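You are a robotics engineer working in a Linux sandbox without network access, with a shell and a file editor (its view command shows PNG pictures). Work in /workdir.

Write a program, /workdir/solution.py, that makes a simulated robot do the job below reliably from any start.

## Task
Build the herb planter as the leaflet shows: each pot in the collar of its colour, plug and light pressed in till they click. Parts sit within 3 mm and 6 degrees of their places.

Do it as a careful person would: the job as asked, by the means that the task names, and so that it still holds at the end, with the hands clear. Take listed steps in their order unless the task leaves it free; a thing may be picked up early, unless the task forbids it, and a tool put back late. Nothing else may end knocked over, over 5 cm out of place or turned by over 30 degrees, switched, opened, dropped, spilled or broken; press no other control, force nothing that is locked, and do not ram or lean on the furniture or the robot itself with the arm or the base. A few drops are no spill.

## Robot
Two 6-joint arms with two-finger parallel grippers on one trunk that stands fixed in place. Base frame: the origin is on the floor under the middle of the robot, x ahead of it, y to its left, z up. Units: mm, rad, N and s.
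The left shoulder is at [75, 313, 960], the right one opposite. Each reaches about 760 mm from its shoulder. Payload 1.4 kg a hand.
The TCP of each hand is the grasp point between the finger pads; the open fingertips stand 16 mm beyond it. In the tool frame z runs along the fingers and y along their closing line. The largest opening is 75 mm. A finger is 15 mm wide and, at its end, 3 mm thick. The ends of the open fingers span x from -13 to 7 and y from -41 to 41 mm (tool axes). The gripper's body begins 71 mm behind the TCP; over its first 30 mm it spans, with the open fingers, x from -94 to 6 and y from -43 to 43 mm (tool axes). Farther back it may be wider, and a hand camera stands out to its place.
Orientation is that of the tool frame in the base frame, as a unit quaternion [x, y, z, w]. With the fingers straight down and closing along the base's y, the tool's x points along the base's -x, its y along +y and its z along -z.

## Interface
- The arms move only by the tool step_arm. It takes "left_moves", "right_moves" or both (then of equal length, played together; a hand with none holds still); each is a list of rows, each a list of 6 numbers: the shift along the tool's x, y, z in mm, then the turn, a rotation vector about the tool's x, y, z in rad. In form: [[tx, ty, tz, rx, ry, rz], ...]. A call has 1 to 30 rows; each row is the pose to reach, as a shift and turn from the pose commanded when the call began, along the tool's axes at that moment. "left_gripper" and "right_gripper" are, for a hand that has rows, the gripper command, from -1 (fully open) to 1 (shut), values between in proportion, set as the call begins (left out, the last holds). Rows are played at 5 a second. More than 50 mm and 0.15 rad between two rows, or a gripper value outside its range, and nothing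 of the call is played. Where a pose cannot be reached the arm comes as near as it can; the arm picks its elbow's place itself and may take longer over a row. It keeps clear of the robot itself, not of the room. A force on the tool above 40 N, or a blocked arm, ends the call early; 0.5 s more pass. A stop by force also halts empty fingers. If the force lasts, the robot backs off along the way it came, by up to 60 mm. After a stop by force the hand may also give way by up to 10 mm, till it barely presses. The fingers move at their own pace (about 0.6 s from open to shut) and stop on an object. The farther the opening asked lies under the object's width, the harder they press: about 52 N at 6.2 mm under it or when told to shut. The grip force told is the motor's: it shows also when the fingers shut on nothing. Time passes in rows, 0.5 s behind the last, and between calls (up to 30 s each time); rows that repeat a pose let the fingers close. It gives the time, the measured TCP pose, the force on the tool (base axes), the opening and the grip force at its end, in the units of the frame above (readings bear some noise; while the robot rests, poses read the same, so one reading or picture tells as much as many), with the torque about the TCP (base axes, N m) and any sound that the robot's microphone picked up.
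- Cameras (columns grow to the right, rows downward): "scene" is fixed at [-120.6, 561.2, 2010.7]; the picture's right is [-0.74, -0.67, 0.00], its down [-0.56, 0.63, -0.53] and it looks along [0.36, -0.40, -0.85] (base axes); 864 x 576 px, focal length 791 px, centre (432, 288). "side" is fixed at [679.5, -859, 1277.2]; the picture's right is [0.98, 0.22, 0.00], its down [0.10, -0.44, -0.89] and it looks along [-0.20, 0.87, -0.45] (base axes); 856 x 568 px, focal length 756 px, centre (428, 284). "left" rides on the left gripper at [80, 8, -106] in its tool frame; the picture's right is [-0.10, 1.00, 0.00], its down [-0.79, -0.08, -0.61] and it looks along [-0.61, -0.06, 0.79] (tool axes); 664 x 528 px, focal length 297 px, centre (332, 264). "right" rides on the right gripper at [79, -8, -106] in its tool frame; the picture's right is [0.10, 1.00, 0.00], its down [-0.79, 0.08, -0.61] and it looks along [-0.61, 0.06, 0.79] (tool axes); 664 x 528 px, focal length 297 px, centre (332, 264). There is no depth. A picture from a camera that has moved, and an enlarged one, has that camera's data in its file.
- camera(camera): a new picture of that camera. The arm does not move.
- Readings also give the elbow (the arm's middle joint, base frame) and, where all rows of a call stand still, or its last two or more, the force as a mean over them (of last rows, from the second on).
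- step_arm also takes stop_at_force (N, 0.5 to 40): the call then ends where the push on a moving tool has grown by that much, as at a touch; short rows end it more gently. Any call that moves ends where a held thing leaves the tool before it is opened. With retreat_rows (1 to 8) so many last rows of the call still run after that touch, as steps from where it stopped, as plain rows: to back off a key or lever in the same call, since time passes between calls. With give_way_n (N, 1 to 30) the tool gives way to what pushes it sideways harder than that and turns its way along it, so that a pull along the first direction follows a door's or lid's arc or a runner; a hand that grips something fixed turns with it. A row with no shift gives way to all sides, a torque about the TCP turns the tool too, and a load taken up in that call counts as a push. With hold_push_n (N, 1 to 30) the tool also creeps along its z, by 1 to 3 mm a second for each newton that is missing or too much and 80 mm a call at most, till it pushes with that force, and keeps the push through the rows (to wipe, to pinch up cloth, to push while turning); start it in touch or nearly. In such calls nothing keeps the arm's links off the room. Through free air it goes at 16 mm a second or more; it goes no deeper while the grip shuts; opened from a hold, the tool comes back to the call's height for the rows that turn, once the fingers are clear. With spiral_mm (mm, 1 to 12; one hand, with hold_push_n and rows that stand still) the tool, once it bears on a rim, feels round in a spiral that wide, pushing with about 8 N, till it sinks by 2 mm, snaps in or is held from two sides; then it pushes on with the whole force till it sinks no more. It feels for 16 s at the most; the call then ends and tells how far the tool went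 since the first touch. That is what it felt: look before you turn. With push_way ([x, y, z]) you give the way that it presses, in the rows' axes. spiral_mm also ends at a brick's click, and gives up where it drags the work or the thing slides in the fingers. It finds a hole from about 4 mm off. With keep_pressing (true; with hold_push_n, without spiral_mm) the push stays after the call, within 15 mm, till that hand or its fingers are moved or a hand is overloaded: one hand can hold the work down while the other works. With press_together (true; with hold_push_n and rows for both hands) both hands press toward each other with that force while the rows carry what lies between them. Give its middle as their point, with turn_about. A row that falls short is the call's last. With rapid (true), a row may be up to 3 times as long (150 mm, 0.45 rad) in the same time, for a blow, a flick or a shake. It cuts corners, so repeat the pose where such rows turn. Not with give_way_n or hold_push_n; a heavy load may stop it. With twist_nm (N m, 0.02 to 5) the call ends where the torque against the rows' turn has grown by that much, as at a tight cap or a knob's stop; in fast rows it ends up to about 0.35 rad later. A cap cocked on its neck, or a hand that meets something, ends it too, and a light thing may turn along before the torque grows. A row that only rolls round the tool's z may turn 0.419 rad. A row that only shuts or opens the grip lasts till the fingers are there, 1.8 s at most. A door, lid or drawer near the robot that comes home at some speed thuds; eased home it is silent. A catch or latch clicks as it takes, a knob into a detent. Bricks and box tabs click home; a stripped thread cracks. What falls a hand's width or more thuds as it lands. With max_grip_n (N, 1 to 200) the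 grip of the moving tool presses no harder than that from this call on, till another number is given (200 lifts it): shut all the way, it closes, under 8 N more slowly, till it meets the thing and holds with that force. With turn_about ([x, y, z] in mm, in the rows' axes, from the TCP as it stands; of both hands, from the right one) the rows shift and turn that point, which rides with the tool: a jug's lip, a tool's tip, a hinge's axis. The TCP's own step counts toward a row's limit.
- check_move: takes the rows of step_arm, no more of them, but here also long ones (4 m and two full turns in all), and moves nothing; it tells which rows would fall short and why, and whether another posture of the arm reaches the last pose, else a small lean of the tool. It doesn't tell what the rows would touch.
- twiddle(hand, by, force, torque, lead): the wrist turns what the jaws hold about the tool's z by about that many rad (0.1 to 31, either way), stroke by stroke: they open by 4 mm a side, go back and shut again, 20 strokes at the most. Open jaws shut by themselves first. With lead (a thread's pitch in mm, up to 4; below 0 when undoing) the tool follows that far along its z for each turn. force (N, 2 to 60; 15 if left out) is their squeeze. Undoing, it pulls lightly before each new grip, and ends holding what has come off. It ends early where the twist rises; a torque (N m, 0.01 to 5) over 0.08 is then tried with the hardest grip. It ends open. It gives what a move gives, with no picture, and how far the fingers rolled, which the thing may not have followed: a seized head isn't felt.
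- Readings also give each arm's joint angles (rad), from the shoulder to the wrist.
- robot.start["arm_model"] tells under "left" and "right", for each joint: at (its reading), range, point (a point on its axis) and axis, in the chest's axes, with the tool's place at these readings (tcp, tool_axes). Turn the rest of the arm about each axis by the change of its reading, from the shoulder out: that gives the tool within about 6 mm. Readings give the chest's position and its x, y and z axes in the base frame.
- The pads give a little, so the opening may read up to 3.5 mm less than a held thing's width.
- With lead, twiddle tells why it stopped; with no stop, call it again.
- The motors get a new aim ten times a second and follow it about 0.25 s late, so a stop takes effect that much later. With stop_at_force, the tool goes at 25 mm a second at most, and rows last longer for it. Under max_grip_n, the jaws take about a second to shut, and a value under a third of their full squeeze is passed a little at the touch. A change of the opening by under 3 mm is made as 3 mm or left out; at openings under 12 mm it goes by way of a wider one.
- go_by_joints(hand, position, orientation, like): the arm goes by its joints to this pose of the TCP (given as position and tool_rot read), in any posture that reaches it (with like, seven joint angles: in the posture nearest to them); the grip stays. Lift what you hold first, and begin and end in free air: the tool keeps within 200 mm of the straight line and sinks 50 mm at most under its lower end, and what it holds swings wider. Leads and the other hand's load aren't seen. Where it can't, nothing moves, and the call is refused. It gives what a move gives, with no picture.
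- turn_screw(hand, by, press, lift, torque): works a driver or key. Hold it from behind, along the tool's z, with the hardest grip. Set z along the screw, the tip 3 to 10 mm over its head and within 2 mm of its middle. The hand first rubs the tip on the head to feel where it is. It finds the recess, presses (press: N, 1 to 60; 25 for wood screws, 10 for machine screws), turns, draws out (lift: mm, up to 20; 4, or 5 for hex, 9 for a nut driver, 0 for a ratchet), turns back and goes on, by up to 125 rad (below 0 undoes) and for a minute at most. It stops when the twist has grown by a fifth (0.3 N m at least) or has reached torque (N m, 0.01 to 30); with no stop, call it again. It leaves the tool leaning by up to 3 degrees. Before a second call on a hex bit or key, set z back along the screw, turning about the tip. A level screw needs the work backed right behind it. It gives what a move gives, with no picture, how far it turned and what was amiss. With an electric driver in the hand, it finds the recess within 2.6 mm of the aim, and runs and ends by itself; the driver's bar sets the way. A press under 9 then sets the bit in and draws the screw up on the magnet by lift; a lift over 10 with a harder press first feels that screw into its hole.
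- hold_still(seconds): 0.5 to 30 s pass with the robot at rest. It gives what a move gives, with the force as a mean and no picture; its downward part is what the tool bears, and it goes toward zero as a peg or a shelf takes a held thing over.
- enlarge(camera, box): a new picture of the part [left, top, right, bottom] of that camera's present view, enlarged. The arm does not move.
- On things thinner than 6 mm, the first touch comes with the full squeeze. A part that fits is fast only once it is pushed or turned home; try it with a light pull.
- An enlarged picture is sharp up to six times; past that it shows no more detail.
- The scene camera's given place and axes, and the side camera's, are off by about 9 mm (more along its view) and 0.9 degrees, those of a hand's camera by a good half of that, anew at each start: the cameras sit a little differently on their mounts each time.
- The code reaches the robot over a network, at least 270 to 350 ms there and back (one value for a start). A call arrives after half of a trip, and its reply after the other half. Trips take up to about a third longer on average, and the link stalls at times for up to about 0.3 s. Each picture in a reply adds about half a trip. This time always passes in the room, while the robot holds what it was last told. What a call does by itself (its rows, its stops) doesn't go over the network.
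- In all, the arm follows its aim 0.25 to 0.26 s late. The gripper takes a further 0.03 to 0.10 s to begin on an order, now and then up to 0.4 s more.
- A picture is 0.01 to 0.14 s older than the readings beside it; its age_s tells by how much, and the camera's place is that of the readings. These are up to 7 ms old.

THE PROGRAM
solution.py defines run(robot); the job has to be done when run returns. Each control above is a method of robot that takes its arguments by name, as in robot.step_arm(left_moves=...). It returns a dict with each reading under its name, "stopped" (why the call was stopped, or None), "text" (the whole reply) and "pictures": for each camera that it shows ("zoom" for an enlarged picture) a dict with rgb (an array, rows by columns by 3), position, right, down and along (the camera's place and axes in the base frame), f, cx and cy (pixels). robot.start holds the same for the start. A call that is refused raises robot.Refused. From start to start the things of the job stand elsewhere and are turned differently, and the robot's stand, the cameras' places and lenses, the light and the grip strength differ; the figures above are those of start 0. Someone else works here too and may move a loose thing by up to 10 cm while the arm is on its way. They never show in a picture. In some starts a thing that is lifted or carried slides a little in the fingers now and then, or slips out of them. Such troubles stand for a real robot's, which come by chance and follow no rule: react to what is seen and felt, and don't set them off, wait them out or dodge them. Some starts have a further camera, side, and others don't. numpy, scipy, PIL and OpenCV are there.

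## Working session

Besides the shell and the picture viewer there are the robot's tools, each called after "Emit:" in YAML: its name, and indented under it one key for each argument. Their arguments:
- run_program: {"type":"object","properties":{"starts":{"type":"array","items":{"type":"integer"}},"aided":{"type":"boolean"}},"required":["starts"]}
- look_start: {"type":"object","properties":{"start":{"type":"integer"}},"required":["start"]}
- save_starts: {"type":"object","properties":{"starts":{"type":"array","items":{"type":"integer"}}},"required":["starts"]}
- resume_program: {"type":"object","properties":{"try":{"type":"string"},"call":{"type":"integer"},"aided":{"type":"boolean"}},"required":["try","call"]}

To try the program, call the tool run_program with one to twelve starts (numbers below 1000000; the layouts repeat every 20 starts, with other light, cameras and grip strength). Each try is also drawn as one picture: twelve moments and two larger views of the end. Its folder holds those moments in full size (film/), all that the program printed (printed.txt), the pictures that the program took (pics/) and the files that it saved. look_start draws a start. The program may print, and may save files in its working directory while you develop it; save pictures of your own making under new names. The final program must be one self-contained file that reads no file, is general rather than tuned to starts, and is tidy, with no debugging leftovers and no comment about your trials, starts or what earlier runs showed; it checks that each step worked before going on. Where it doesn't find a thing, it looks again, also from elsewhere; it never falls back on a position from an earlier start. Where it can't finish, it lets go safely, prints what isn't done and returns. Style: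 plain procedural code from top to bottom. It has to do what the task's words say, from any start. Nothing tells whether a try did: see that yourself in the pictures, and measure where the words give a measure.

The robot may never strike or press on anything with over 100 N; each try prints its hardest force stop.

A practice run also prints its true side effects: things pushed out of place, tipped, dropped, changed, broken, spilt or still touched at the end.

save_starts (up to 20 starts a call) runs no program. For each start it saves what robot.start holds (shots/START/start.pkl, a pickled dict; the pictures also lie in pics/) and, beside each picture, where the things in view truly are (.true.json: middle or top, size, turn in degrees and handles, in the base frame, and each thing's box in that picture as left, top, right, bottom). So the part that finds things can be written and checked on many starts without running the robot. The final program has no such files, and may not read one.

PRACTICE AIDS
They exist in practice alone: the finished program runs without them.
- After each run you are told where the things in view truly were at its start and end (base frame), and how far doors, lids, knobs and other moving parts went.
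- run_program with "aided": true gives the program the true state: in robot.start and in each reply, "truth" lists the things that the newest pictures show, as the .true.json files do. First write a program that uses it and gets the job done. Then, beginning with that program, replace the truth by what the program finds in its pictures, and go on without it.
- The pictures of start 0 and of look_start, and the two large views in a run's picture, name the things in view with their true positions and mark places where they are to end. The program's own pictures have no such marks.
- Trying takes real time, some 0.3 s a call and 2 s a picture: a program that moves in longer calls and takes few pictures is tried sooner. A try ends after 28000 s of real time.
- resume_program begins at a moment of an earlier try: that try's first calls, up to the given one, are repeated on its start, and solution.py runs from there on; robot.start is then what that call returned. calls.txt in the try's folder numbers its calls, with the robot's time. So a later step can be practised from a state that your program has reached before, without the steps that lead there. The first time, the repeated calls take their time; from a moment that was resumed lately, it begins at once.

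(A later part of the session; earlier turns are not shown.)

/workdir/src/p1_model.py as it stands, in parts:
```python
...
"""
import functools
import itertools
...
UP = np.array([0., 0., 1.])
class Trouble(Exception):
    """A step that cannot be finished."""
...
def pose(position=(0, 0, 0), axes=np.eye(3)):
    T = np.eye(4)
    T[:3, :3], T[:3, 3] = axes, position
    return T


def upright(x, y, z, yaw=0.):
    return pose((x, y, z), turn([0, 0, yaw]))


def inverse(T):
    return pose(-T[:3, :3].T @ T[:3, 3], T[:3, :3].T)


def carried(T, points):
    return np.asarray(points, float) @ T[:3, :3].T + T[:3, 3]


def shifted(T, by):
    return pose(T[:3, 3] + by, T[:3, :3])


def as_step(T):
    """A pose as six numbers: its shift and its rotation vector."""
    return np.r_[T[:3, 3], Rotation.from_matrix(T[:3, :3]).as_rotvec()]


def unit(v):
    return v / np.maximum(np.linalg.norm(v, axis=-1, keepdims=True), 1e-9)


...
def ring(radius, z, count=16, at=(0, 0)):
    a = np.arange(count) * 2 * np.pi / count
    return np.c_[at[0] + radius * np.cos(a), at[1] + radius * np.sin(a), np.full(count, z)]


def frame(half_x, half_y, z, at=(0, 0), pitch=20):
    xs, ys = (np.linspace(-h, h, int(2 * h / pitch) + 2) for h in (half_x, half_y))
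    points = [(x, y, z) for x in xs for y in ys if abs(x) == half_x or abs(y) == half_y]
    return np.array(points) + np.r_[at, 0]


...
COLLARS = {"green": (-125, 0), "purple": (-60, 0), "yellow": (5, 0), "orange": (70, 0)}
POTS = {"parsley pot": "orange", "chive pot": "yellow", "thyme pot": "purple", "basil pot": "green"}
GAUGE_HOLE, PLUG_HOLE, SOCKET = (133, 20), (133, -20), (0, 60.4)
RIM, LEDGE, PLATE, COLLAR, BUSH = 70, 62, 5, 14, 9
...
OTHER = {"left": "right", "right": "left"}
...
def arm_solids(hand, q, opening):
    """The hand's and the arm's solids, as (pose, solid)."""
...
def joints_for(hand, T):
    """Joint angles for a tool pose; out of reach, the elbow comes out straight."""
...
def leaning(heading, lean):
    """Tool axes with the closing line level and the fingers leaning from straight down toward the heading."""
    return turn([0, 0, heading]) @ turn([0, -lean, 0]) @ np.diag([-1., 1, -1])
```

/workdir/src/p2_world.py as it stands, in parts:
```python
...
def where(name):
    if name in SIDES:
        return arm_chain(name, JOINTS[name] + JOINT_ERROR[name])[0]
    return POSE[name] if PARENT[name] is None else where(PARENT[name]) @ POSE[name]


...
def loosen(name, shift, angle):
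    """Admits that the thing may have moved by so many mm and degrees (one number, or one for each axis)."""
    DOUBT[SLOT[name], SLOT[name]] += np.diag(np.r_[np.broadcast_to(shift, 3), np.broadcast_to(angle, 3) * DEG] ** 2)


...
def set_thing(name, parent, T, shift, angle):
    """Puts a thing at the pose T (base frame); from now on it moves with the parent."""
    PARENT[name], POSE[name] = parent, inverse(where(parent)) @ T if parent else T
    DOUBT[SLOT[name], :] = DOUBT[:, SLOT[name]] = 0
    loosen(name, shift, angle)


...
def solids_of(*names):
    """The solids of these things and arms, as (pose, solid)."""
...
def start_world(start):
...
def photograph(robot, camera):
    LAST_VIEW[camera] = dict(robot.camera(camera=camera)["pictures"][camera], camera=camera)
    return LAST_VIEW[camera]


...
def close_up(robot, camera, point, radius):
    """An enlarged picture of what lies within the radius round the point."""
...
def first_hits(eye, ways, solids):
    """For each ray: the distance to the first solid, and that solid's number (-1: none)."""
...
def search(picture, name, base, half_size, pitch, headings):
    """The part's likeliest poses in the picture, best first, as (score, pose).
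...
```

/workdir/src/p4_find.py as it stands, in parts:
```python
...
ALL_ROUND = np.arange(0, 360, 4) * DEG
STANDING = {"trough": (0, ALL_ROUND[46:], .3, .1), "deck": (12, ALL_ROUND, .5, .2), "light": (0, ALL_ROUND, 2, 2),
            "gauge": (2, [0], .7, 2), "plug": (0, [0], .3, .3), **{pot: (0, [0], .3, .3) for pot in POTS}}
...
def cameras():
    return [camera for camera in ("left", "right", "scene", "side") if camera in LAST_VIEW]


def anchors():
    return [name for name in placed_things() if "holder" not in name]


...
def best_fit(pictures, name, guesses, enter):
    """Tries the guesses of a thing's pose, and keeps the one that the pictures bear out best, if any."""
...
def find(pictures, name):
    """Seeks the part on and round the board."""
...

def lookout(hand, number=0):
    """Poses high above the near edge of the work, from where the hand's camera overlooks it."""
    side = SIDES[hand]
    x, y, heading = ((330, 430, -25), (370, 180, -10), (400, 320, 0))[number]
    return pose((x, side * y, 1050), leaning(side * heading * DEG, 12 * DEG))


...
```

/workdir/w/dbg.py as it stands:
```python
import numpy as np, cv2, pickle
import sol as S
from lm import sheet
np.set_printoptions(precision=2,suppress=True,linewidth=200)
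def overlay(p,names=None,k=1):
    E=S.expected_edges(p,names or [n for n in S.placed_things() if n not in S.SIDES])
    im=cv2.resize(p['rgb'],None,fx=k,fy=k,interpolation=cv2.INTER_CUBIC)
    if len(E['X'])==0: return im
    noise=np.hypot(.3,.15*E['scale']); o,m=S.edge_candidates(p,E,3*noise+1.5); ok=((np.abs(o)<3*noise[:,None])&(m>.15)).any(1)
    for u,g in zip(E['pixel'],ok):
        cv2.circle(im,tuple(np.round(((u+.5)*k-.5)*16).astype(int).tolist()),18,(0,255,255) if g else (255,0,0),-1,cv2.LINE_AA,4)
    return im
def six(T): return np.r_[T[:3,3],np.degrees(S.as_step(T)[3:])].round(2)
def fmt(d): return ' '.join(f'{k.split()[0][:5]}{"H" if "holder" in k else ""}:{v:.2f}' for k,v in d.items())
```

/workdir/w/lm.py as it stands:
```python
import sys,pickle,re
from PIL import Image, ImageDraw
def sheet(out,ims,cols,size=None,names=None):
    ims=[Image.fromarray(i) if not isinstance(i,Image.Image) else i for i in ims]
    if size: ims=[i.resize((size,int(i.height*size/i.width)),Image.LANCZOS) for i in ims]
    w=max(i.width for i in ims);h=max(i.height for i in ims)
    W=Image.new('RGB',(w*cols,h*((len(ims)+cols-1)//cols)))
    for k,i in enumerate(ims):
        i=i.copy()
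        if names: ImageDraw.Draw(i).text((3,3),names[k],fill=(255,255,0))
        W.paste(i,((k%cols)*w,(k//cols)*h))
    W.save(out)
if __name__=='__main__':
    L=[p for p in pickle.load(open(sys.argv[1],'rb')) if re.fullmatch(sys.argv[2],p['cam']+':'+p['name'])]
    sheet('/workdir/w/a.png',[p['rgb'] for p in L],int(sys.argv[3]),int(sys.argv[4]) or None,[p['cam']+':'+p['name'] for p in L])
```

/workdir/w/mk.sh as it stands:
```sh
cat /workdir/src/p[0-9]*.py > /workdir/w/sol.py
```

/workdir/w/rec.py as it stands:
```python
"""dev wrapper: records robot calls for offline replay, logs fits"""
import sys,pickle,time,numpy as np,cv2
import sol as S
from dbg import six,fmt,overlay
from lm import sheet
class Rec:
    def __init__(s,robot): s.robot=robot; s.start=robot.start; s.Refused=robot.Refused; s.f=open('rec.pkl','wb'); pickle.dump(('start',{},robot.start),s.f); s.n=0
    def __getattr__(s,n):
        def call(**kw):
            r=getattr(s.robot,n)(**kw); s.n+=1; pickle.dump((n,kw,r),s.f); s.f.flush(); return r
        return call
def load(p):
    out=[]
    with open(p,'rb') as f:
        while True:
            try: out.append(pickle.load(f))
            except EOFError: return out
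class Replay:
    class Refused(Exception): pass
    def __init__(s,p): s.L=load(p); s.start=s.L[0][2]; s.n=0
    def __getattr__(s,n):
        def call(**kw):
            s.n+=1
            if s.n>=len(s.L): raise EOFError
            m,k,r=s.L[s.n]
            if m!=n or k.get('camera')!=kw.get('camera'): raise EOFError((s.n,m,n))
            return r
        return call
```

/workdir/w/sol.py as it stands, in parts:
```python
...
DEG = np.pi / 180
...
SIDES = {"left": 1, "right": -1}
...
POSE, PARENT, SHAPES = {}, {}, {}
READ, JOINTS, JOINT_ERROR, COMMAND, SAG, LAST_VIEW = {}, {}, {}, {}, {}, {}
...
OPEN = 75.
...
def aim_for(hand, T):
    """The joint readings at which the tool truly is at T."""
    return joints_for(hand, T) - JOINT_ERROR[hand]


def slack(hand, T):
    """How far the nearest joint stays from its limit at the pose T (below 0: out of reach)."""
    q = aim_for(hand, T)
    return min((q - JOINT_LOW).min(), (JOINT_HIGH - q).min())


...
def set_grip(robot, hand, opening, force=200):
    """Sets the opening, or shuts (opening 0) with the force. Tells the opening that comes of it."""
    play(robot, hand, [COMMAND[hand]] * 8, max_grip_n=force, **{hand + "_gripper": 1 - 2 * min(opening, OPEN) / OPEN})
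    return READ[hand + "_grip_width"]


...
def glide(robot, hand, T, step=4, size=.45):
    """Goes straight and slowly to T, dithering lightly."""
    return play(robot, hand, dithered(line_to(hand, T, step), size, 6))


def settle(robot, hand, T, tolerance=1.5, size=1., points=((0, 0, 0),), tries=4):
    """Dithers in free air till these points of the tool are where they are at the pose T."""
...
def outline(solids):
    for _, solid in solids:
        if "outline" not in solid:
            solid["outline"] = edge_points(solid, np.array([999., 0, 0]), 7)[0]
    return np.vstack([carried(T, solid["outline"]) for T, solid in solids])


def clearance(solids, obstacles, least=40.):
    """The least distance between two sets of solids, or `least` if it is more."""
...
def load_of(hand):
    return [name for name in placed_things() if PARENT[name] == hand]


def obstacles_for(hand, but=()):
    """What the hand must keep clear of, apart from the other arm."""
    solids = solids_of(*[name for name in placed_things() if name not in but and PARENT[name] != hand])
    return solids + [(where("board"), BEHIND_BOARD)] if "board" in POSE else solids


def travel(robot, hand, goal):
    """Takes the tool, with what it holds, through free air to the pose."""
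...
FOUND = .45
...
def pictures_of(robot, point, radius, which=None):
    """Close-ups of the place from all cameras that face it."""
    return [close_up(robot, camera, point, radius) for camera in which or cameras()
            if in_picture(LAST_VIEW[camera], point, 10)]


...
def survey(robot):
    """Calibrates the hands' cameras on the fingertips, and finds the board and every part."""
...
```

Emit:
run_program:
  starts: [1]

```text
start 1: the program ran to its end; ended at 49 s after 24 calls; force stops 0; side effects: none; picture: runs/009_start1/film.png
truly, at the start (base frame, mm): pot deck middle [550.0, 175.0, 780.0], turned 0.0 degrees; basil net pot middle [430.0, -400.0, 791.0], turned -90.0 degrees; thyme net pot middle [425.0, 280.0, 791.0], turned -90.0 degrees; chive net pot middle [430.0, -315.0, 791.0], turned -90.0 degrees; parsley net pot middle [510.0, 280.0, 791.0], turned -90.0 degrees; water gauge middle [585.0, 280.0, 806.0], turned -90.0 degrees; filler plug middle [505.0, -320.0, 772.0], turned -90.0 degrees; planter light middle [597.0, -360.0, 851.0], turned -90.0 degrees
truly, at the end (base frame, mm): pot deck middle [550.0, 175.0, 780.0], turned 0.0 degrees; basil net pot middle [430.0, -400.0, 791.0], turned -90.0 degrees; thyme net pot middle [425.0, 280.0, 791.0], turned -90.0 degrees; chive net pot middle [430.0, -315.0, 791.0], turned -90.0 degrees; parsley net pot middle [510.0, 280.0, 791.0], turned -90.0 degrees; water gauge middle [585.0, 280.0, 806.0], turned -90.0 degrees; filler plug middle [505.0, -320.0, 772.0], turned -90.0 degrees; planter light middle [597.0, -360.0, 851.0], turned -90.0 degrees; herb trough middle [590.0, -70.0, 796.0], turned -90.0 degrees; planter board middle [550.0, -70.0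, 778.0], turned -90.0 degrees
not found: trough, deck, light, gauge, plug, parsley pot, chive pot, thyme pot, basil pot
board [581.05 -88.14 710.88  -0.07  -0.03 -90.59]
```

```bash
cd /workdir/w; cat > r1.py <<'E'
from rec import *
R=Replay(sys.argv[1]+'/rec.pkl'); S.start_world(R.start)
of=S.fit; ims=[]
def fit(p,n,*a):
    t=time.time(); r=of(p,n,*a); print([q['camera'] for q in p],fmt(r),[six(S.where(k)) for k in n if k not in S.SIDES][:1],'%.1fs'%(time.time()-t))
    if len(ims)<6: ims.extend(overlay(q,n) for q in p)
    return r
S.fit=fit
try: S.survey(R)
except (S.Trouble,EOFError) as e: print(repr(e))
for h in S.SIDES: print(six(S.POSE[h+' camera']),np.degrees(S.JOINT_ERROR[h]))
sheet('a.png',ims[:6],3,660)
E
python r1.py ../runs/009_start1 | cut -c1-200 | head -30
```

```text
['left'] left:0.86 [] 0.0s
['right'] right:0.92 [] 0.0s
['left', 'right', 'scene', 'side'] board:0.57 [array([579.47, -86.01, 713.23,  -0.01,  -0.02, -90.61])] 0.2s
['left', 'right', 'scene', 'side'] board:0.56 [array([567.51, -79.19, 726.87,  -0.  ,  -0.03, -90.47])] 0.2s
['left', 'right', 'scene', 'side'] board:0.57 [array([555.63, -76.72, 755.73,  -0.02,  -0.08, -90.58])] 0.2s
['left', 'right', 'scene', 'side'] board:0.34 [array([617.02, -93.55, 701.48,  -0.01,  -0.02, -90.05])] 0.2s
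['left', 'right', 'scene', 'side'] board:0.56 [array([580.63, -85.5 , 713.33,  -0.03,  -0.04, -90.57])] 0.1s
['left', 'right', 'scene', 'side'] troug:0.05 [array([ 701.87, -153.34,  713.91,   -0.02,   -0.06, -140.34])] 0.2s
['left', 'right', 'scene', 'side'] troug:0.06 [array([ 729.11, -129.88,  713.87,   -0.02,   -0.06, -141.44])] 0.2s
['left', 'right', 'scene', 'side'] troug:0.05 [array([769.89,  14.75, 713.42,  -0.01,  -0.03, -87.86])] 0.2s
['left', 'right', 'scene', 'side'] troug:0.09 [array([773.85, -43.32, 713.97,  -0.03,  -0.03, -89.  ])] 0.2s
['left', 'right', 'scene', 'side'] troug:0.06 [array([778.68,  55.9 , 714.28,  -0.03,   0.01, -43.56])] 0.2s
['left', 'right', 'scene', 'side'] troug:0.15 [array([592.83, 137.79, 712.38,  -0.04,   0.05, 179.97])] 0.2s
['left', 'right', 'scene', 'side'] deck:0.13 [array([581.67, 155.34, 726.46,  -0.01,  -0.06,  -0.  ])] 0.3s
['left', 'right', 'scene', 'side'] deck:0.14 [array([582.53, 148.1 , 724.71,  -0.04,  -0.12,   0.35])] 0.3s
['left', 'right', 'scene', 'side'] light:0.11 [array([597.03, 191.47, 714.44,   2.17,   0.34, 136.25])] 0.1s
['left', 'right', 'scene', 'side'] light:0.07 [array([ 538.31, -351.52,  712.82,   -2.65,    1.57,  -71.55])] 0.1s
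['left', 'right', 'scene', 'side'] light:0.06 [array([ 537.62, -365.85,  711.9 ,   -0.73,    0.35,  -63.97])] 0.1s
['left', 'right', 'scene', 'side'] light:0.17 [array([ 678.14,  193.57,  713.26,   -2.68,   -3.27, -122.35])] 0.1s
['left', 'right', 'scene', 'side'] light:0.10 [array([433.32, -76.33, 712.68,  -4.33,  -4.94, -82.34])] 0.1s
['left', 'right', 'scene', 'side'] light:0.07 [array([ 651.3 , -269.89,  715.99,    1.84,   -0.16,   34.7 ])] 0.1s
['left', 'right', 'scene', 'side'] gauge:0.26 [array([610.52, 270.13, 716.71,   1.23,   2.32, -90.5 ])] 0.1s
['left', 'right', 'scene', 'side'] gauge:0.21 [array([667.33, 354.66, 716.28,  -0.03,  -0.71, -90.5 ])] 0.1s
['left', 'right', 'scene', 'side'] gauge:0.17 [array([648.35, 256.68, 714.91,   1.2 ,  -0.08, -90.56])] 0.1s
['left', 'right', 'scene', 'side'] gauge:0.15 [array([610.7 , 220.33, 714.81,  -0.05,  -0.85, -90.56])] 0.1s
['left', 'right', 'scene', 'side'] gauge:0.17 [array([436.56, 175.92, 716.83,  -1.6 ,   2.13, -90.56])] 0.1s
['left', 'right', 'scene', 'side'] gauge:0.12 [array([550.5 , 290.76, 715.69,  -0.19,   0.2 , -90.56])] 0.1s
['left', 'right', 'scene', 'side'] plug:0.15 [array([ 577.21, -315.86,  713.52,   -0.02,   -0.04,  -90.57])] 0.1s
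['left', 'right', 'scene', 'side'] plug:0.11 [array([ 528.81, -328.32,  713.55,   -0.02,   -0.04,  -90.57])] 0.1s
['left', 'right', 'scene', 'side'] plug:0.09 [array([ 556.46, -193.79,  714.29,   -0.03,   -0.06,  -90.61])] 0.1sException ignored on flushing sys.stdout:
BrokenPipeError: [Errno 32] Broken pipe
```

View /workdir/w/a.png

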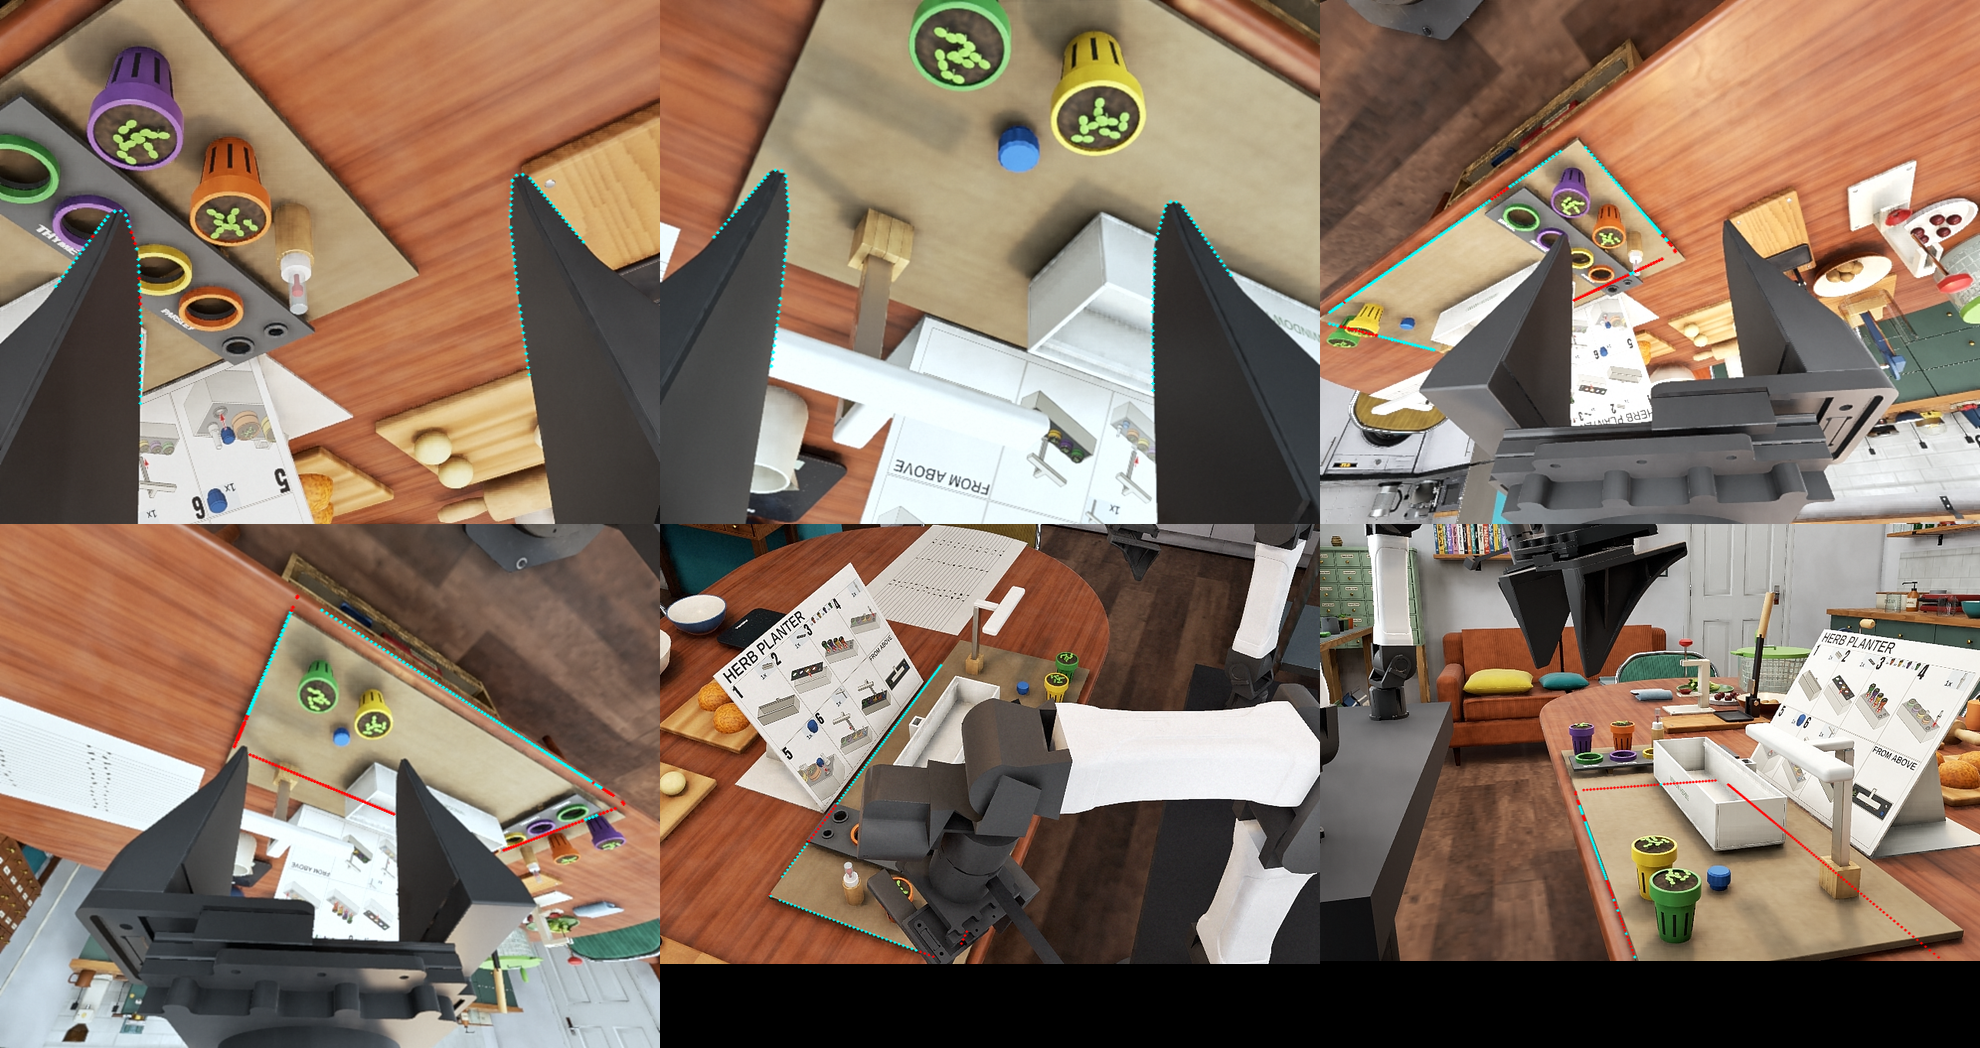

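```bash
cd /workdir; python - <<'E'
s=open('src/p4_find.py').read()
a=s.index("def lookout(")
s=s[:a]+'''def lookout(hand, number):
    """Poses high above the near edge of the work: 0 is out of the way, from the others the camera overlooks it."""
    side = SIDES[hand]
    x, y, heading = ((170, 535, 65), (350, 380, -15), (370, 170, -10), (410, 300, 0))[number]
    return pose((x, side * y, 1050), leaning(side * heading * DEG, 12 * DEG))


def find_board(picture):
    guesses = sorted((search(picture, "board", upright(550, 0, z), (250, 350), 8, ALL_ROUND[46:])[0]
                      for z in range(660, 880, 20)), key=lambda guess: -guess[0])
    return best_fit([picture], "board", [T for _, T in guesses[:4]],
                    lambda name, T: set_thing(name, None, T, (30, 30, 40), (.1, .1, 3)))


def overview(robot, camera):
    """Close-ups of the two halves of the board from a fixed camera."""
    return [close_up(robot, camera, carried(where("board"), (x, 0, 50)), 210) for x in (-200, 200)]


def survey(robot):
    """Finds the board and every part, and calibrates the cameras on them and on the fingertips."""
    for hand in SIDES:
        travel(robot, hand, lookout(hand, 0))
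    if not any(find_board(photograph(robot, camera)) for camera in cameras()[2:] * 2):
        raise Trouble("the board was not found")
    for number in range(4):
        pictures = [] if number else overview(robot, "scene")
        for hand in SIDES if number else ():
            travel(robot, hand, lookout(hand, number))
            fit([close_up(robot, hand, where(hand)[:3, 3], 48)], [hand])
        pictures += [photograph(robot, camera) for camera in cameras() if number and camera != "scene"]
        for picture in pictures:
            fit([picture], anchors(), 4)
        for name in STANDING:
            if name not in POSE:
                find(pictures, name)
        if number and all(name in POSE for name in STANDING):
            return
    raise Trouble("not found: " + ", ".join(name for name in STANDING if name not in POSE))
'''
open('src/p4_find.py','w').write(s)
E
sh w/mk.sh; cat > solution.py <<'E'
import sys; sys.path.insert(0,'/workdir/w')
from rec import *
def run(robot):
    robot=Rec(robot); S.start_world(robot.start)
    try: S.survey(robot)
    except S.Trouble as e: print(e)
    print(' '.join(f'{n[:5]}{S.where(n)[:3,3].round().astype(int).tolist()}' for n in S.anchors()))
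E
```

```text
(no output)
```

Emit:
run_program:
  starts: [1,6,9,12]

```text
start 1: the program ran to its end; ended at 26 s after 12 calls; force stops 0; side effects: none; picture: runs/010_start1/film.png
truly, at the start (base frame, mm): pot deck middle [550.0, 175.0, 780.0], turned 0.0 degrees; basil net pot middle [430.0, -400.0, 791.0], turned -90.0 degrees; thyme net pot middle [425.0, 280.0, 791.0], turned -90.0 degrees; chive net pot middle [430.0, -315.0, 791.0], turned -90.0 degrees; parsley net pot middle [510.0, 280.0, 791.0], turned -90.0 degrees; water gauge middle [585.0, 280.0, 806.0], turned -90.0 degrees; filler plug middle [505.0, -320.0, 772.0], turned -90.0 degrees; planter light middle [597.0, -360.0, 851.0], turned -90.0 degrees
truly, at the end (base frame, mm): pot deck middle [550.0, 175.0, 780.0], turned 0.0 degrees; basil net pot middle [430.0, -400.0, 791.0], turned -90.0 degrees; thyme net pot middle [425.0, 280.0, 791.0], turned -90.0 degrees; chive net pot middle [430.0, -315.0, 791.0], turned -90.0 degrees; parsley net pot middle [510.0, 280.0, 791.0], turned -90.0 degrees; water gauge middle [585.0, 280.0, 806.0], turned -90.0 degrees; filler plug middle [505.0, -320.0, 772.0], turned -90.0 degrees; planter light middle [597.0, -360.0, 851.0], turned -90.0 degrees
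board[554, -73, 759] troug[585, -72, 760] deck[554, 176, 771] plug[509, -323, 759] gauge[588, 283, 760] light[640, -363, 761] parsl[514, 282, 759] chive[433, -318, 759] thyme[428, 281, 759] basil[433, -403, 759]

start 6: the program ran to its end; ended at 27 s after 12 calls; force stops 0; side effects: none; picture: runs/010_start6/film.png
truly, at the start (base frame, mm): pot deck middle [550.0, 175.0, 780.0], turned 0.0 degrees; basil net pot middle [430.0, -400.0, 791.0], turned -90.0 degrees; thyme net pot middle [425.0, 280.0, 791.0], turned -90.0 degrees; chive net pot middle [430.0, -315.0, 791.0], turned -90.0 degrees; parsley net pot middle [510.0, 280.0, 791.0], turned -90.0 degrees; water gauge middle [585.0, 280.0, 806.0], turned -90.0 degrees; filler plug middle [505.0, -320.0, 772.0], turned -90.0 degrees; planter light middle [597.0, -360.0, 851.0], turned -90.0 degrees; planter board middle [550.0, -70.0, 778.0], turned -90.0 degrees; herb trough middle [590.0, -70.0, 796.0], turned -90.0 degrees
truly, at the end (base frame, mm): pot deck middle [550.0, 175.0, 780.0], turned 0.0 degrees; basil net pot middle [430.0, -400.0, 791.0], turned -90.0 degrees; thyme net pot middle [425.0, 280.0, 791.0], turned -90.0 degrees; chive net pot middle [430.0, -315.0, 791.0], turned -90.0 degrees; parsley net pot middle [510.0, 280.0, 791.0], turned -90.0 degrees; water gauge middle [585.0, 280.0, 806.0], turned -90.0 degrees; filler plug middle [505.0, -320.0, 772.0], turned -90.0 degrees; planter light middle [597.0, -360.0, 851.0], turned -90.0 degrees
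board[559, -71, 762] troug[589, -71, 762] deck[558, 175, 774] plug[512, -321, 761] gauge[592, 281, 764] light[644, -362, 764] parsl[517, 281, 762] chive[437, -316, 762] thyme[432, 281, 762] basil[436, -401, 762]

start 9: the program ran to its end; ended at 27 s after 12 calls; force stops 0; side effects: none; picture: runs/010_start9/film.png
truly, at the start (base frame, mm): pot deck middle [550.0, 175.0, 780.0], turned 0.0 degrees; basil net pot middle [430.0, -400.0, 791.0], turned -90.0 degrees; thyme net pot middle [425.0, 280.0, 791.0], turned -90.0 degrees; chive net pot middle [430.0, -315.0, 791.0], turned -90.0 degrees; parsley net pot middle [510.0, 280.0, 791.0], turned -90.0 degrees; water gauge middle [585.0, 280.0, 806.0], turned -90.0 degrees; filler plug middle [505.0, -320.0, 772.0], turned -90.0 degrees; planter light middle [597.0, -360.0, 851.0], turned -90.0 degrees
truly, at the end (base frame, mm): pot deck middle [550.0, 175.0, 780.0], turned 0.0 degrees; basil net pot middle [430.0, -400.0, 791.0], turned -90.0 degrees; thyme net pot middle [425.0, 280.0, 791.0], turned -90.0 degrees; chive net pot middle [430.0, -315.0, 791.0], turned -90.0 degrees; parsley net pot middle [510.0, 280.0, 791.0], turned -90.0 degrees; water gauge middle [585.0, 280.0, 806.0], turned -90.0 degrees; filler plug middle [505.0, -320.0, 772.0], turned -90.0 degrees; planter light middle [597.0, -360.0, 851.0], turned -90.0 degrees
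board[555, -66, 759] troug[585, -67, 760] deck[554, 179, 771] plug[510, -320, 759] gauge[588, 285, 759] light[644, -358, 760] parsl[513, 285, 759] chive[434, -315, 759] thyme[428, 285, 759] basil[435, -400, 759]

start 12: the program ran to its end; ended at 27 s after 12 calls; force stops 0; side effects: none; picture: runs/010_start12/film.png
truly, at the start (base frame, mm): pot deck middle [550.0, 175.0, 780.0], turned 0.0 degrees; basil net pot middle [430.0, -400.0, 791.0], turned -90.0 degrees; thyme net pot middle [425.0, 280.0, 791.0], turned -90.0 degrees; chive net pot middle [430.0, -315.0, 791.0], turned -90.0 degrees; parsley net pot middle [510.0, 280.0, 791.0], turned -90.0 degrees; water gauge middle [585.0, 280.0, 806.0], turned -90.0 degrees; filler plug middle [505.0, -320.0, 772.0], turned -90.0 degrees; planter light middle [597.0, -360.0, 851.0], turned -90.0 degrees; planter board middle [550.0, -70.0, 778.0], turned -90.0 degrees; herb trough middle [590.0, -70.0, 796.0], turned -90.0 degrees
truly, at the end (base frame, mm): pot deck middle [550.0, 175.0, 780.0], turned 0.0 degrees; basil net pot middle [430.0, -400.0, 791.0], turned -90.0 degrees; thyme net pot middle [425.0, 280.0, 791.0], turned -90.0 degrees; chive net pot middle [430.0, -315.0, 791.0], turned -90.0 degrees; parsley net pot middle [510.0, 280.0, 791.0], turned -90.0 degrees; water gauge middle [585.0, 280.0, 806.0], turned -90.0 degrees; filler plug middle [505.0, -320.0, 772.0], turned -90.0 degrees; planter light middle [597.0, -360.0, 851.0], turned -90.0 degrees
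board[555, -71, 759] troug[585, -72, 760] deck[556, 175, 771] plug[508, -324, 758] gauge[591, 279, 759] light[640, -364, 761] parsl[516, 281, 759] chive[432, -318, 759] thyme[430, 281, 758] basil[432, -403, 759]
```

```bash
cd /workdir; cat > src/p5_plan.py <<'E'


# ---------------------------------------------------------------- choosing grips and viewpoints

# For each part: where it is held (x, y, and how low the fingertips go), how wide it is there,
# how hard it is squeezed, what it sits in, where, and how deep it goes in.
Spec = collections.namedtuple("Spec", "hold width squeeze host seat depth")
SPECS = {"deck": Spec((*COLLARS["yellow"], PLATE + 1), 51.8, 200, "trough", (0, 0, LEDGE), RIM - LEDGE),
         **{pot: Spec((0, 0, 47), 50.9, 15, "deck", (*COLLARS[colour], COLLAR - 45), 45) for pot, colour in POTS.items()},
         "gauge": Spec((0, 0, 60.5), 12, 20, "deck", (*GAUGE_HOLE, BUSH - 45), 45),
         "plug": Spec((0, 0, 10), 26.6, 200, "deck", (*PLUG_HOLE, BUSH - 8), 8),
         "light": Spec((0, 0, 161), 19.6, 200, "trough", (*SOCKET, RIM - 40), 40)}
PAD, TIP = np.array([-1., 0, 9]), np.array([5.3, 0, 16])


def is_round(name):
    return name not in ("deck", "light")


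def seat_of(name, spin=0.):
    return where(SPECS[name].host) @ upright(*SPECS[name].seat, spin)


def grip_on(name, heading, lean):
    """The tool's pose in the part's frame when it holds it."""
    axes = leaning(heading, lean)
    return pose(np.array(SPECS[name].hold) - np.r_[(axes @ PAD)[:2], (axes @ TIP)[2]], axes)


def backed_off(T, by):
    return shifted(T, by * unit(UP - T[:3, 2]))


def strain(hand, T):
    """How awkward the pose is for the arm."""
    q = aim_for(hand, T)
    return np.inf if slack(hand, T) < 0 else 3 * q[4] ** 2 + 40 * max(0, .25 - slack(hand, T))


def crowding(hand, T, opening, part, others):
    """How near the hand at T and on its way there comes to the part (but for its fingertips) and to the others."""
    room = 14
    for back in (0, 20):
        solids = arm_solids(hand, joints_for(hand, backed_off(T, back)), opening)
        room = clearance(solids[2:], part, clearance(solids, others, room))
    return np.inf if room < 1.5 else 20 / room


def least(options, cheap, dear):
    """The option with the least sum of two costs, and that sum; the dear one is reckoned only where it matters."""
    best = (np.inf, None)
    for cost, option in sorted(((cheap(option), option) for option in options), key=lambda pair: pair[0]):
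        if cost + 1.4 >= best[0]:
            break
        best = min(best, (cost + dear(option), option), key=lambda pair: pair[0])
    return best


def plan_move(name):
    """Chooses the hand, its grip on the part, and the part's turn in its seat."""
    spec, start, plans = SPECS[name], where(name), []
    headings = [90 * DEG] if name == "light" else np.arange(0, 360, 7.5) * DEG
    for hand, lean in itertools.product(SIDES, np.arange(10, 86, 5) * DEG):
        def cost_at(T, grip, opening, but):
            part = [(T, solid) for solid in SHAPES[name]] + solids_of(*but)
            return crowding(hand, T @ grip, opening, part, obstacles_for(hand, [name, *but]))

        def reach_for(T, grip):
            return strain(hand, T @ grip) + (np.inf if slack(hand, shifted(T, (spec.depth + 15) * UP) @ grip) < -.08 else 0)

        grips = [grip_on(name, heading, lean) for heading in headings]
        if is_round(name):
            cost, grip = least(grips, lambda g: reach_for(start, g), lambda g: cost_at(start, g, spec.width + 18, []))
            if grip is not None:
                more, spin = least(headings, lambda s: reach_for(seat_of(name, s), grip),
                                   lambda s: cost_at(seat_of(name, s), grip, spec.width + 7, ["deck"]))
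                plans.append((cost + more + 5 * lean, hand, grip, spin))
        else:
            cost, grip = least(grips, lambda g: reach_for(start, g) + reach_for(seat_of(name), g),
                               lambda g: cost_at(start, g, spec.width + 18, []) + cost_at(seat_of(name), g, spec.width + 7, []))
            plans.append((cost + 5 * lean, hand, grip, 0.))
    cost, hand, grip, spin = min(plans, key=lambda plan: plan[0], default=(np.inf,) * 4)
    if cost == np.inf:
        raise Trouble(f"no grip on the {name} reaches its seat")
    return hand, grip, spin


def viewpoint(hand, points, work):
    """A pose from which this hand's camera sees the points, across the view of the other hand at the pose `work`."""
    target, other = points.mean(0), OTHER[hand]
    busy = [solid for up in (0, 70) for solid in arm_solids(other, joints_for(other, shifted(work, up * UP)), OPEN)]
    obstacles, along = obstacles_for(hand), unit(target - carried(work, POSE[other + " camera"][:3, 3]))
    options = []
    for heading, drop, far in itertools.product(np.arange(-110, 111, 10) * DEG, np.array([25, 35, 45, 55]) * DEG, (220, 280, 350)):
        axes, way = leaning(heading, 75 * DEG - drop), leaning(heading, 90 * DEG - drop)[:, 2]
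        T = pose(target - far * way - axes @ POSE[hand + " camera"][:3, 3], axes)
        options.append((T, far / 40 + 8 * (way @ along) ** 2))

    def dear(option):
        eye, solids = carried(option[0], POSE[hand + " camera"][:3, 3]), arm_solids(hand, joints_for(hand, option[0]), OPEN)
        hidden = first_hits(eye, unit(points - eye), busy + obstacles)[0] < np.linalg.norm(points - eye, axis=1) - 4
        return 1.4 + 15 * hidden.mean() if min(clearance(solids, obstacles), clearance(solids, busy, 60) - 25) > 25 else np.inf

    option = least(options, lambda option: option[1] + .4 * strain(hand, option[0]), dear)[1]
    return lookout(hand, 1) if option is None else option[0]
E
sed -i 's/^import functools/import collections\nimport functools/' src/p1_model.py; sh w/mk.sh; cd w; cat > r2.py <<'E'
from rec import *
R=Replay(sys.argv[1]+'/rec.pkl'); S.start_world(R.start); S.survey(R)
def desc(h,T):
    z=T[:3,2]; return f'{T[:3,3].round()} head {np.degrees(np.arctan2(z[1],z[0])):.0f} lean {np.degrees(np.arccos(-z[2])):.0f} q {S.aim_for(h,T)} room {S.clearance(S.arm_solids(h,S.joints_for(h,T),S.SPECS[n].width+7)[2:],S.obstacles_for(h)):.1f}'
for n in S.SPECS:
    t=time.time(); h,g,sp=S.plan_move(n); print(n,h,'%.1fs'%(time.time()-t)); print('  ',desc(h,S.where(n)@g))
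    seat=S.seat_of(n,sp)
    pts=S.carried(seat,S.frame(160,45,9)[-12:] if n=='deck' else S.ring(26 if 'pot' in n else 15,S.SPECS[n].depth+3))
    t=time.time(); V=S.viewpoint(S.OTHER[h],pts,seat@g); t=time.time()-t
    S.set_thing(n,S.SPECS[n].host,seat,1,1);  print('  ',desc(h,seat@g)); print('   view',desc(S.OTHER[h],V),'%.1fs'%t)
E
python r2.py ../runs/010_start1
```

```text
deck left 1.7s
   [555. 170. 792.] head 60 lean 45 q [-0.46  1.11  1.01  0.99  0.81 -1.5 ] room 5.2
   [578. -73. 843.] head -30 lean 45 q [-0.67  1.14  0.84  0.46  0.11 -0.14] room 8.8
   view [ 496. -258.  960.] head 30 lean 40 q [ 0.04  0.25  1.73  0.56  0.31 -0.38] room 40.0 0.1s
parsley pot left 1.0s
   [505. 282. 818.] head 0 lean 60 q [-0.09  0.53  2.35 -0.71  0.07 -0.08] room 7.6
   [ 579. -136.  850.] head -45 lean 60 q [-0.71  1.14  0.98  0.05 -0.06 -0.  ] room 7.6
   view [ 502. -275. 1008.] head 60 lean 40 q [-0.07  0.46  1.21  1.16  0.61 -1.01] room 40.0 0.5s
chive pot right 2.0s
   [ 427. -318.  822.] head 0 lean 35 q [-0.03  0.25  2.31 -0.01  0.02 -0.02] room 10.0
   [581. -82. 854.] head 53 lean 35 q [ 0.36  0.92  1.06  0.64  0.31 -0.47] room 10.0
   view [435.  36. 978.] head -40 lean 50 q [-0.62  0.21  1.82  0.32 -0.06  0.01] room 40.0 0.2s
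thyme pot left 1.8s
   [422. 284. 822.] head -23 lean 40 q [ 0.01  0.28  2.34 -0.05 -0.25  0.28] room 9.3
   [579.  -8. 853.] head -37 lean 40 q [-0.55  1.02  0.97  0.53 -0.06  0.05] room 9.3
   view [ 462. -149.  979.] head 50 lean 50 q [ 0.24  0.13  1.88  0.4   0.47 -0.43] room 40.0 0.4s
basil pot right 1.2s
   [ 426. -405.  821.] head 15 lean 45 q [-0.4   0.3   2.34 -0.14  0.45 -0.5 ] room 9.1
   [579.  48. 853.] head 45 lean 45 q [ 0.58  1.01  1.    0.38  0.15 -0.14] room 6.9
   view [ 496.  187. 1009.] head -60 lean 40 q [-0.16  0.45  1.26  1.04 -0.52  0.73] room 40.0 0.4s
gauge left 0.8s
   [581. 286. 830.] head -30 lean 74 q [ 0.12  0.78  2.03 -0.81 -0.61  0.18] room 9.5
   [ 598. -199.  855.] head -45 lean 75 q [-0.77  1.34  0.77 -0.21 -0.02 -0.04] room 5.1
   view [ 483. -342.  973.] head 50 lean 50 q [-0.29  0.31  1.62  0.81  0.78 -0.99] room 40.0 0.6s
plug right 1.9s
   [ 503. -323.  785.] head 0 lean 30 q [-0.03  0.62  1.89  0.13  0.02 -0.03] room 12.6
   [ 559. -205.  849.] head 0 lean 30 q [ 0.23  0.71  1.43  0.5  -0.11  0.2 ] room 12.6
   view [437. -68. 973.] head -50 lean 50 q [-0.78  0.47  1.51  0.37 -0.07  0.02] room 40.0 0.1s
light right 0.1s
   [ 625. -362.  935.] head -0 lean 58 q [-0.11  0.55  1.61  0.    0.1  -0.05] room 3.5
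   [637. -72. 964.] head 0 lean 55 q [ 0.48  0.81  1.02  0.42 -0.38  0.3 ] room 3.5
   view [543.  85. 972.] head -60 lean 50 q [-0.32  0.59  1.29  0.62 -0.53  0.49] room 40.0 0.1s
```

```bash
cd /workdir; cat > src/p6_steps.py <<'E'


# ---------------------------------------------------------------- the steps

def look(robot, name, point, radius, which=None):
    """Corrects the world by close-ups of the place. Tells the share of the part's edges that showed."""
    return fit(pictures_of(robot, point, radius, which), anchors())[name]


def middle_of(name):
    points = outline(solids_of(name))
    return (points.min(0) + points.max(0)) / 2, np.linalg.norm(np.ptp(points, axis=0)) / 2


def mouth_of(name):
    """Points round the opening that takes the part."""
    spec = SPECS[name]
    points = frame(160, 45, spec.depth + 1) if name == "deck" else ring(max(spec.width / 2, 14), spec.depth + 3)
    return carried(seat_of(name), points)


def offset_of(name, spin):
    """The part's shift from its seat and its turn, in the seat's axes."""
    return as_step(inverse(seat_of(name, spin)) @ where(name))


def pick_up(robot, hand, name, grip):
    spec = SPECS[name]
    set_grip(robot, hand, spec.width + 18)
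    travel(robot, hand, backed_off(where(name) @ grip, 70))
    for back in (30, 0):
        loosen(name, (1, 1, 0), 0)
        if look(robot, name, middle_of(name)[0], min(middle_of(name)[1] + 45, 150), [hand, "scene"]) < FOUND:
            return False
        glide(robot, hand, backed_off(where(name) @ grip, back))
        settle(robot, hand, backed_off(where(name) @ grip, back), 1.2, .5)
    look(robot, name, middle_of(name)[0], min(middle_of(name)[1] + 25, 150), [hand])
    settle(robot, hand, where(name) @ grip, 1.2, .5)
    if abs(set_grip(robot, hand, 0, spec.squeeze) - spec.width + 1.5) > 4:
        return False
    if name + " holder" in POSE:
        set_thing(name + " holder", "board", where(name + " holder"), 0, 0)
    set_thing(name, hand, where(name), 1.5, 1.5)
    glide(robot, hand, shifted(where(hand), (55 if name + " holder" in POSE else 30) * UP), 3)
    look(robot, name, middle_of(name)[0], min(middle_of(name)[1] + 25, 170), [hand, "scene"])
    return True


def put_in(robot, hand, name, spin):
    spec = SPECS[name]
    foot = frame(160, 45, 0, pitch=400) if name == "deck" else np.zeros((1, 3))

    def tool_at(height):
        return shifted(seat_of(name, spin), height * UP) @ inverse(POSE[name])

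    def check():
        loosen(name, .3, .3)
        return look(robot, name, seat_of(name)[:3, 3] + (spec.depth + 10) * UP, 170 if name == "deck" else 65)

    travel(robot, hand, tool_at(spec.depth + 25))
    settle(robot, hand, tool_at(spec.depth + 25), 3)
    check()
    for attempt in range(4):
        for _ in range(2):
            settle(robot, hand, tool_at(spec.depth + 6), 1., .7, carried(POSE[name], foot))
            check()
        glide(robot, hand, tool_at(spec.depth - 12), 1.5)
        check()
        if offset_of(name, spin)[2] < spec.depth - 4:
            break
    else:
        return False
    glide(robot, hand, tool_at(-6), 2)
    check()
    return True


def let_go(robot, hand, name):
    spec = SPECS[name]
    glide(robot, hand, where(hand))
    set_grip(robot, hand, spec.width + 7)
    set_thing(name, spec.host, where(name), 2, 2)
    glide(robot, hand, backed_off(where(hand), 45), 3)
    return look(robot, name, middle_of(name)[0], min(middle_of(name)[1] + 25, 170))


def move_part(robot, name):
    hand, grip, spin = plan_move(name)
    for arm in SIDES:
        travel(robot, arm, lookout(arm, 1))
    travel(robot, OTHER[hand], viewpoint(OTHER[hand], mouth_of(name), seat_of(name, spin) @ grip))
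    if not pick_up(robot, hand, name, grip):
        raise Trouble("pick")
    if not put_in(robot, hand, name, spin):
        raise Trouble("put")
    let_go(robot, hand, name)
E
sh w/mk.sh; cat >> w/rec.py <<'E'
def instrument(robot,logf,save=None):
    """logs the main calls of sol; save: folder for overlays"""
    import os
    out=open(logf,'w') if isinstance(logf,str) else logf
    cur={'name':None,'spin':0.}
    def L(*a): print(f'[{robot.n}]',*a,file=out,flush=True)
    def off():
        n=cur['name']
        if n is None or n not in S.POSE: return ''
        o=S.offset_of(n,cur['spin']); o[3:]*=57.3
        if abs(o[:2]).max()<40: return 'off '+str(o.round(1))
        if S.PARENT[n] in S.SIDES: return 'inhand '+str(six(S.inverse(S.POSE[n])).round(1))
        return 'at '+str(six(S.where(n)).round(1))
    def wrap(n,after=None,before=None):
        f=getattr(S,n)
        def g(*a,**k):
            b=before(*a,**k) if before else None
            r=f(*a,**k)
            if after: after(r,b,*a,**k)
            return r
        setattr(S,n,g)
    def pm(r,b,name,*a):
        cur['name']=name; cur['spin']=r[2]; T=S.where(name)@r[1]; z=T[:3,2]
        L('PLAN',name,r[0],f'head {np.degrees(np.arctan2(z[1],z[0])):.0f} lean {np.degrees(np.arccos(-z[2])):.0f} spin {np.degrees(r[2]):.0f}')
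    wrap('plan_move',pm)
    def af(r,b,pics,names,*a,**k):
        n=cur['name']; d=''
        for h in S.SIDES:
            if any(p['camera']==h for p in pics): d+=f' d{h[0].upper()} {six(S.inverse(b[h])@S.where(h))[:3].round(1)}'
        L(' fit',''.join(p['camera'][:2] for p in pics),fmt({k:v for k,v in r.items() if k==n or n is None or k==getattr(S.SPECS.get(n),'host',0)}),off(),d)
        if save:
            os.makedirs(save,exist_ok=True)
            for k,p in enumerate(pics): cv2.imwrite(f'{save}/{robot.n:03d}_{k}{p["camera"]}.jpg',overlay(p,list(names))[...,::-1],[1,92])
    wrap('fit',af,lambda *a,**k:{h:S.where(h) for h in S.SIDES})
    def mv(tag):
        def f(r,b,rb,h,T,*a,**k):
            L(' '+tag,h[0],'miss',(S.where(h)[:3,3]-T[:3,3]).round(1),'F',S.READ[h+'_contact_force'],'w',S.READ[h+'_grip_width'],off() if S.load_of(h) else '',S.READ['stopped'] or '')
        return f
    for n in('travel','settle','glide'): wrap(n,mv(n))
    wrap('set_grip',lambda r,b,rb,h,*a,**k:L(' grip',h[0],a,r,S.READ[h+'_grip_force']))
    def pl(r,b,rb,h,*a,**k):
        for l in S.READ['text'].split('\n'):
            if not l.startswith(('clock','left_','right_','chest','left joints','right joints')): L('  TEXT',l)
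    wrap('play',pl)
    return L,cur,off,wrap
E
cat > solution.py <<'E'
import sys; sys.path.insert(0,'/workdir/w')
from rec import *
def run(robot):
    robot=Rec(robot); S.start_world(robot.start); instrument(robot,'log.txt','ov')
    try:
        S.survey(robot)
        for n in list(S.SPECS)[:6]: S.move_part(robot,n)
    except S.Trouble as e: print(e)
E
```

```text
(no output)
```

Emit:
run_program:
  starts: [1]

```text
start 1: the program ran to its end; ended at 858 s after 347 calls; force stops 0; side effects: none; picture: runs/011_start1/film.png
truly, at the start (base frame, mm): pot deck middle [550.0, 175.0, 780.0], turned 0.0 degrees; basil net pot middle [430.0, -400.0, 791.0], turned -90.0 degrees; thyme net pot middle [425.0, 280.0, 791.0], turned -90.0 degrees; chive net pot middle [430.0, -315.0, 791.0], turned -90.0 degrees; parsley net pot middle [510.0, 280.0, 791.0], turned -90.0 degrees; water gauge middle [585.0, 280.0, 806.0], turned -90.0 degrees; filler plug middle [505.0, -320.0, 772.0], turned -90.0 degrees; planter light middle [597.0, -360.0, 851.0], turned -90.0 degrees
truly, at the end (base frame, mm): pot deck middle [581.0, -71.0, 830.0], turned -90.0 degrees; basil net pot middle [430.0, -400.0, 791.0], turned -90.0 degrees; thyme net pot middle [581.0, -11.0, 822.0], turned -90.0 degrees; chive net pot middle [582.0, -76.0, 822.0], turned -45.0 degrees; parsley net pot middle [582.0, -141.0, 822.0], turned -112.0 degrees; water gauge middle [585.0, 280.0, 806.0], turned -90.0 degrees; filler plug middle [505.0, -320.0, 772.0], turned -90.0 degrees; planter light middle [597.0, -360.0, 851.0], turned -90.0 degrees; herb trough middle [591.0, -70.0, 796.0], turned -90.0 degrees; planter board middle [550.0, -70.0, 778.0],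 turned -90.0 degrees; planter leaflet middle [825.0, -70.0, 883.0], turned -90.0 degrees
pick
```

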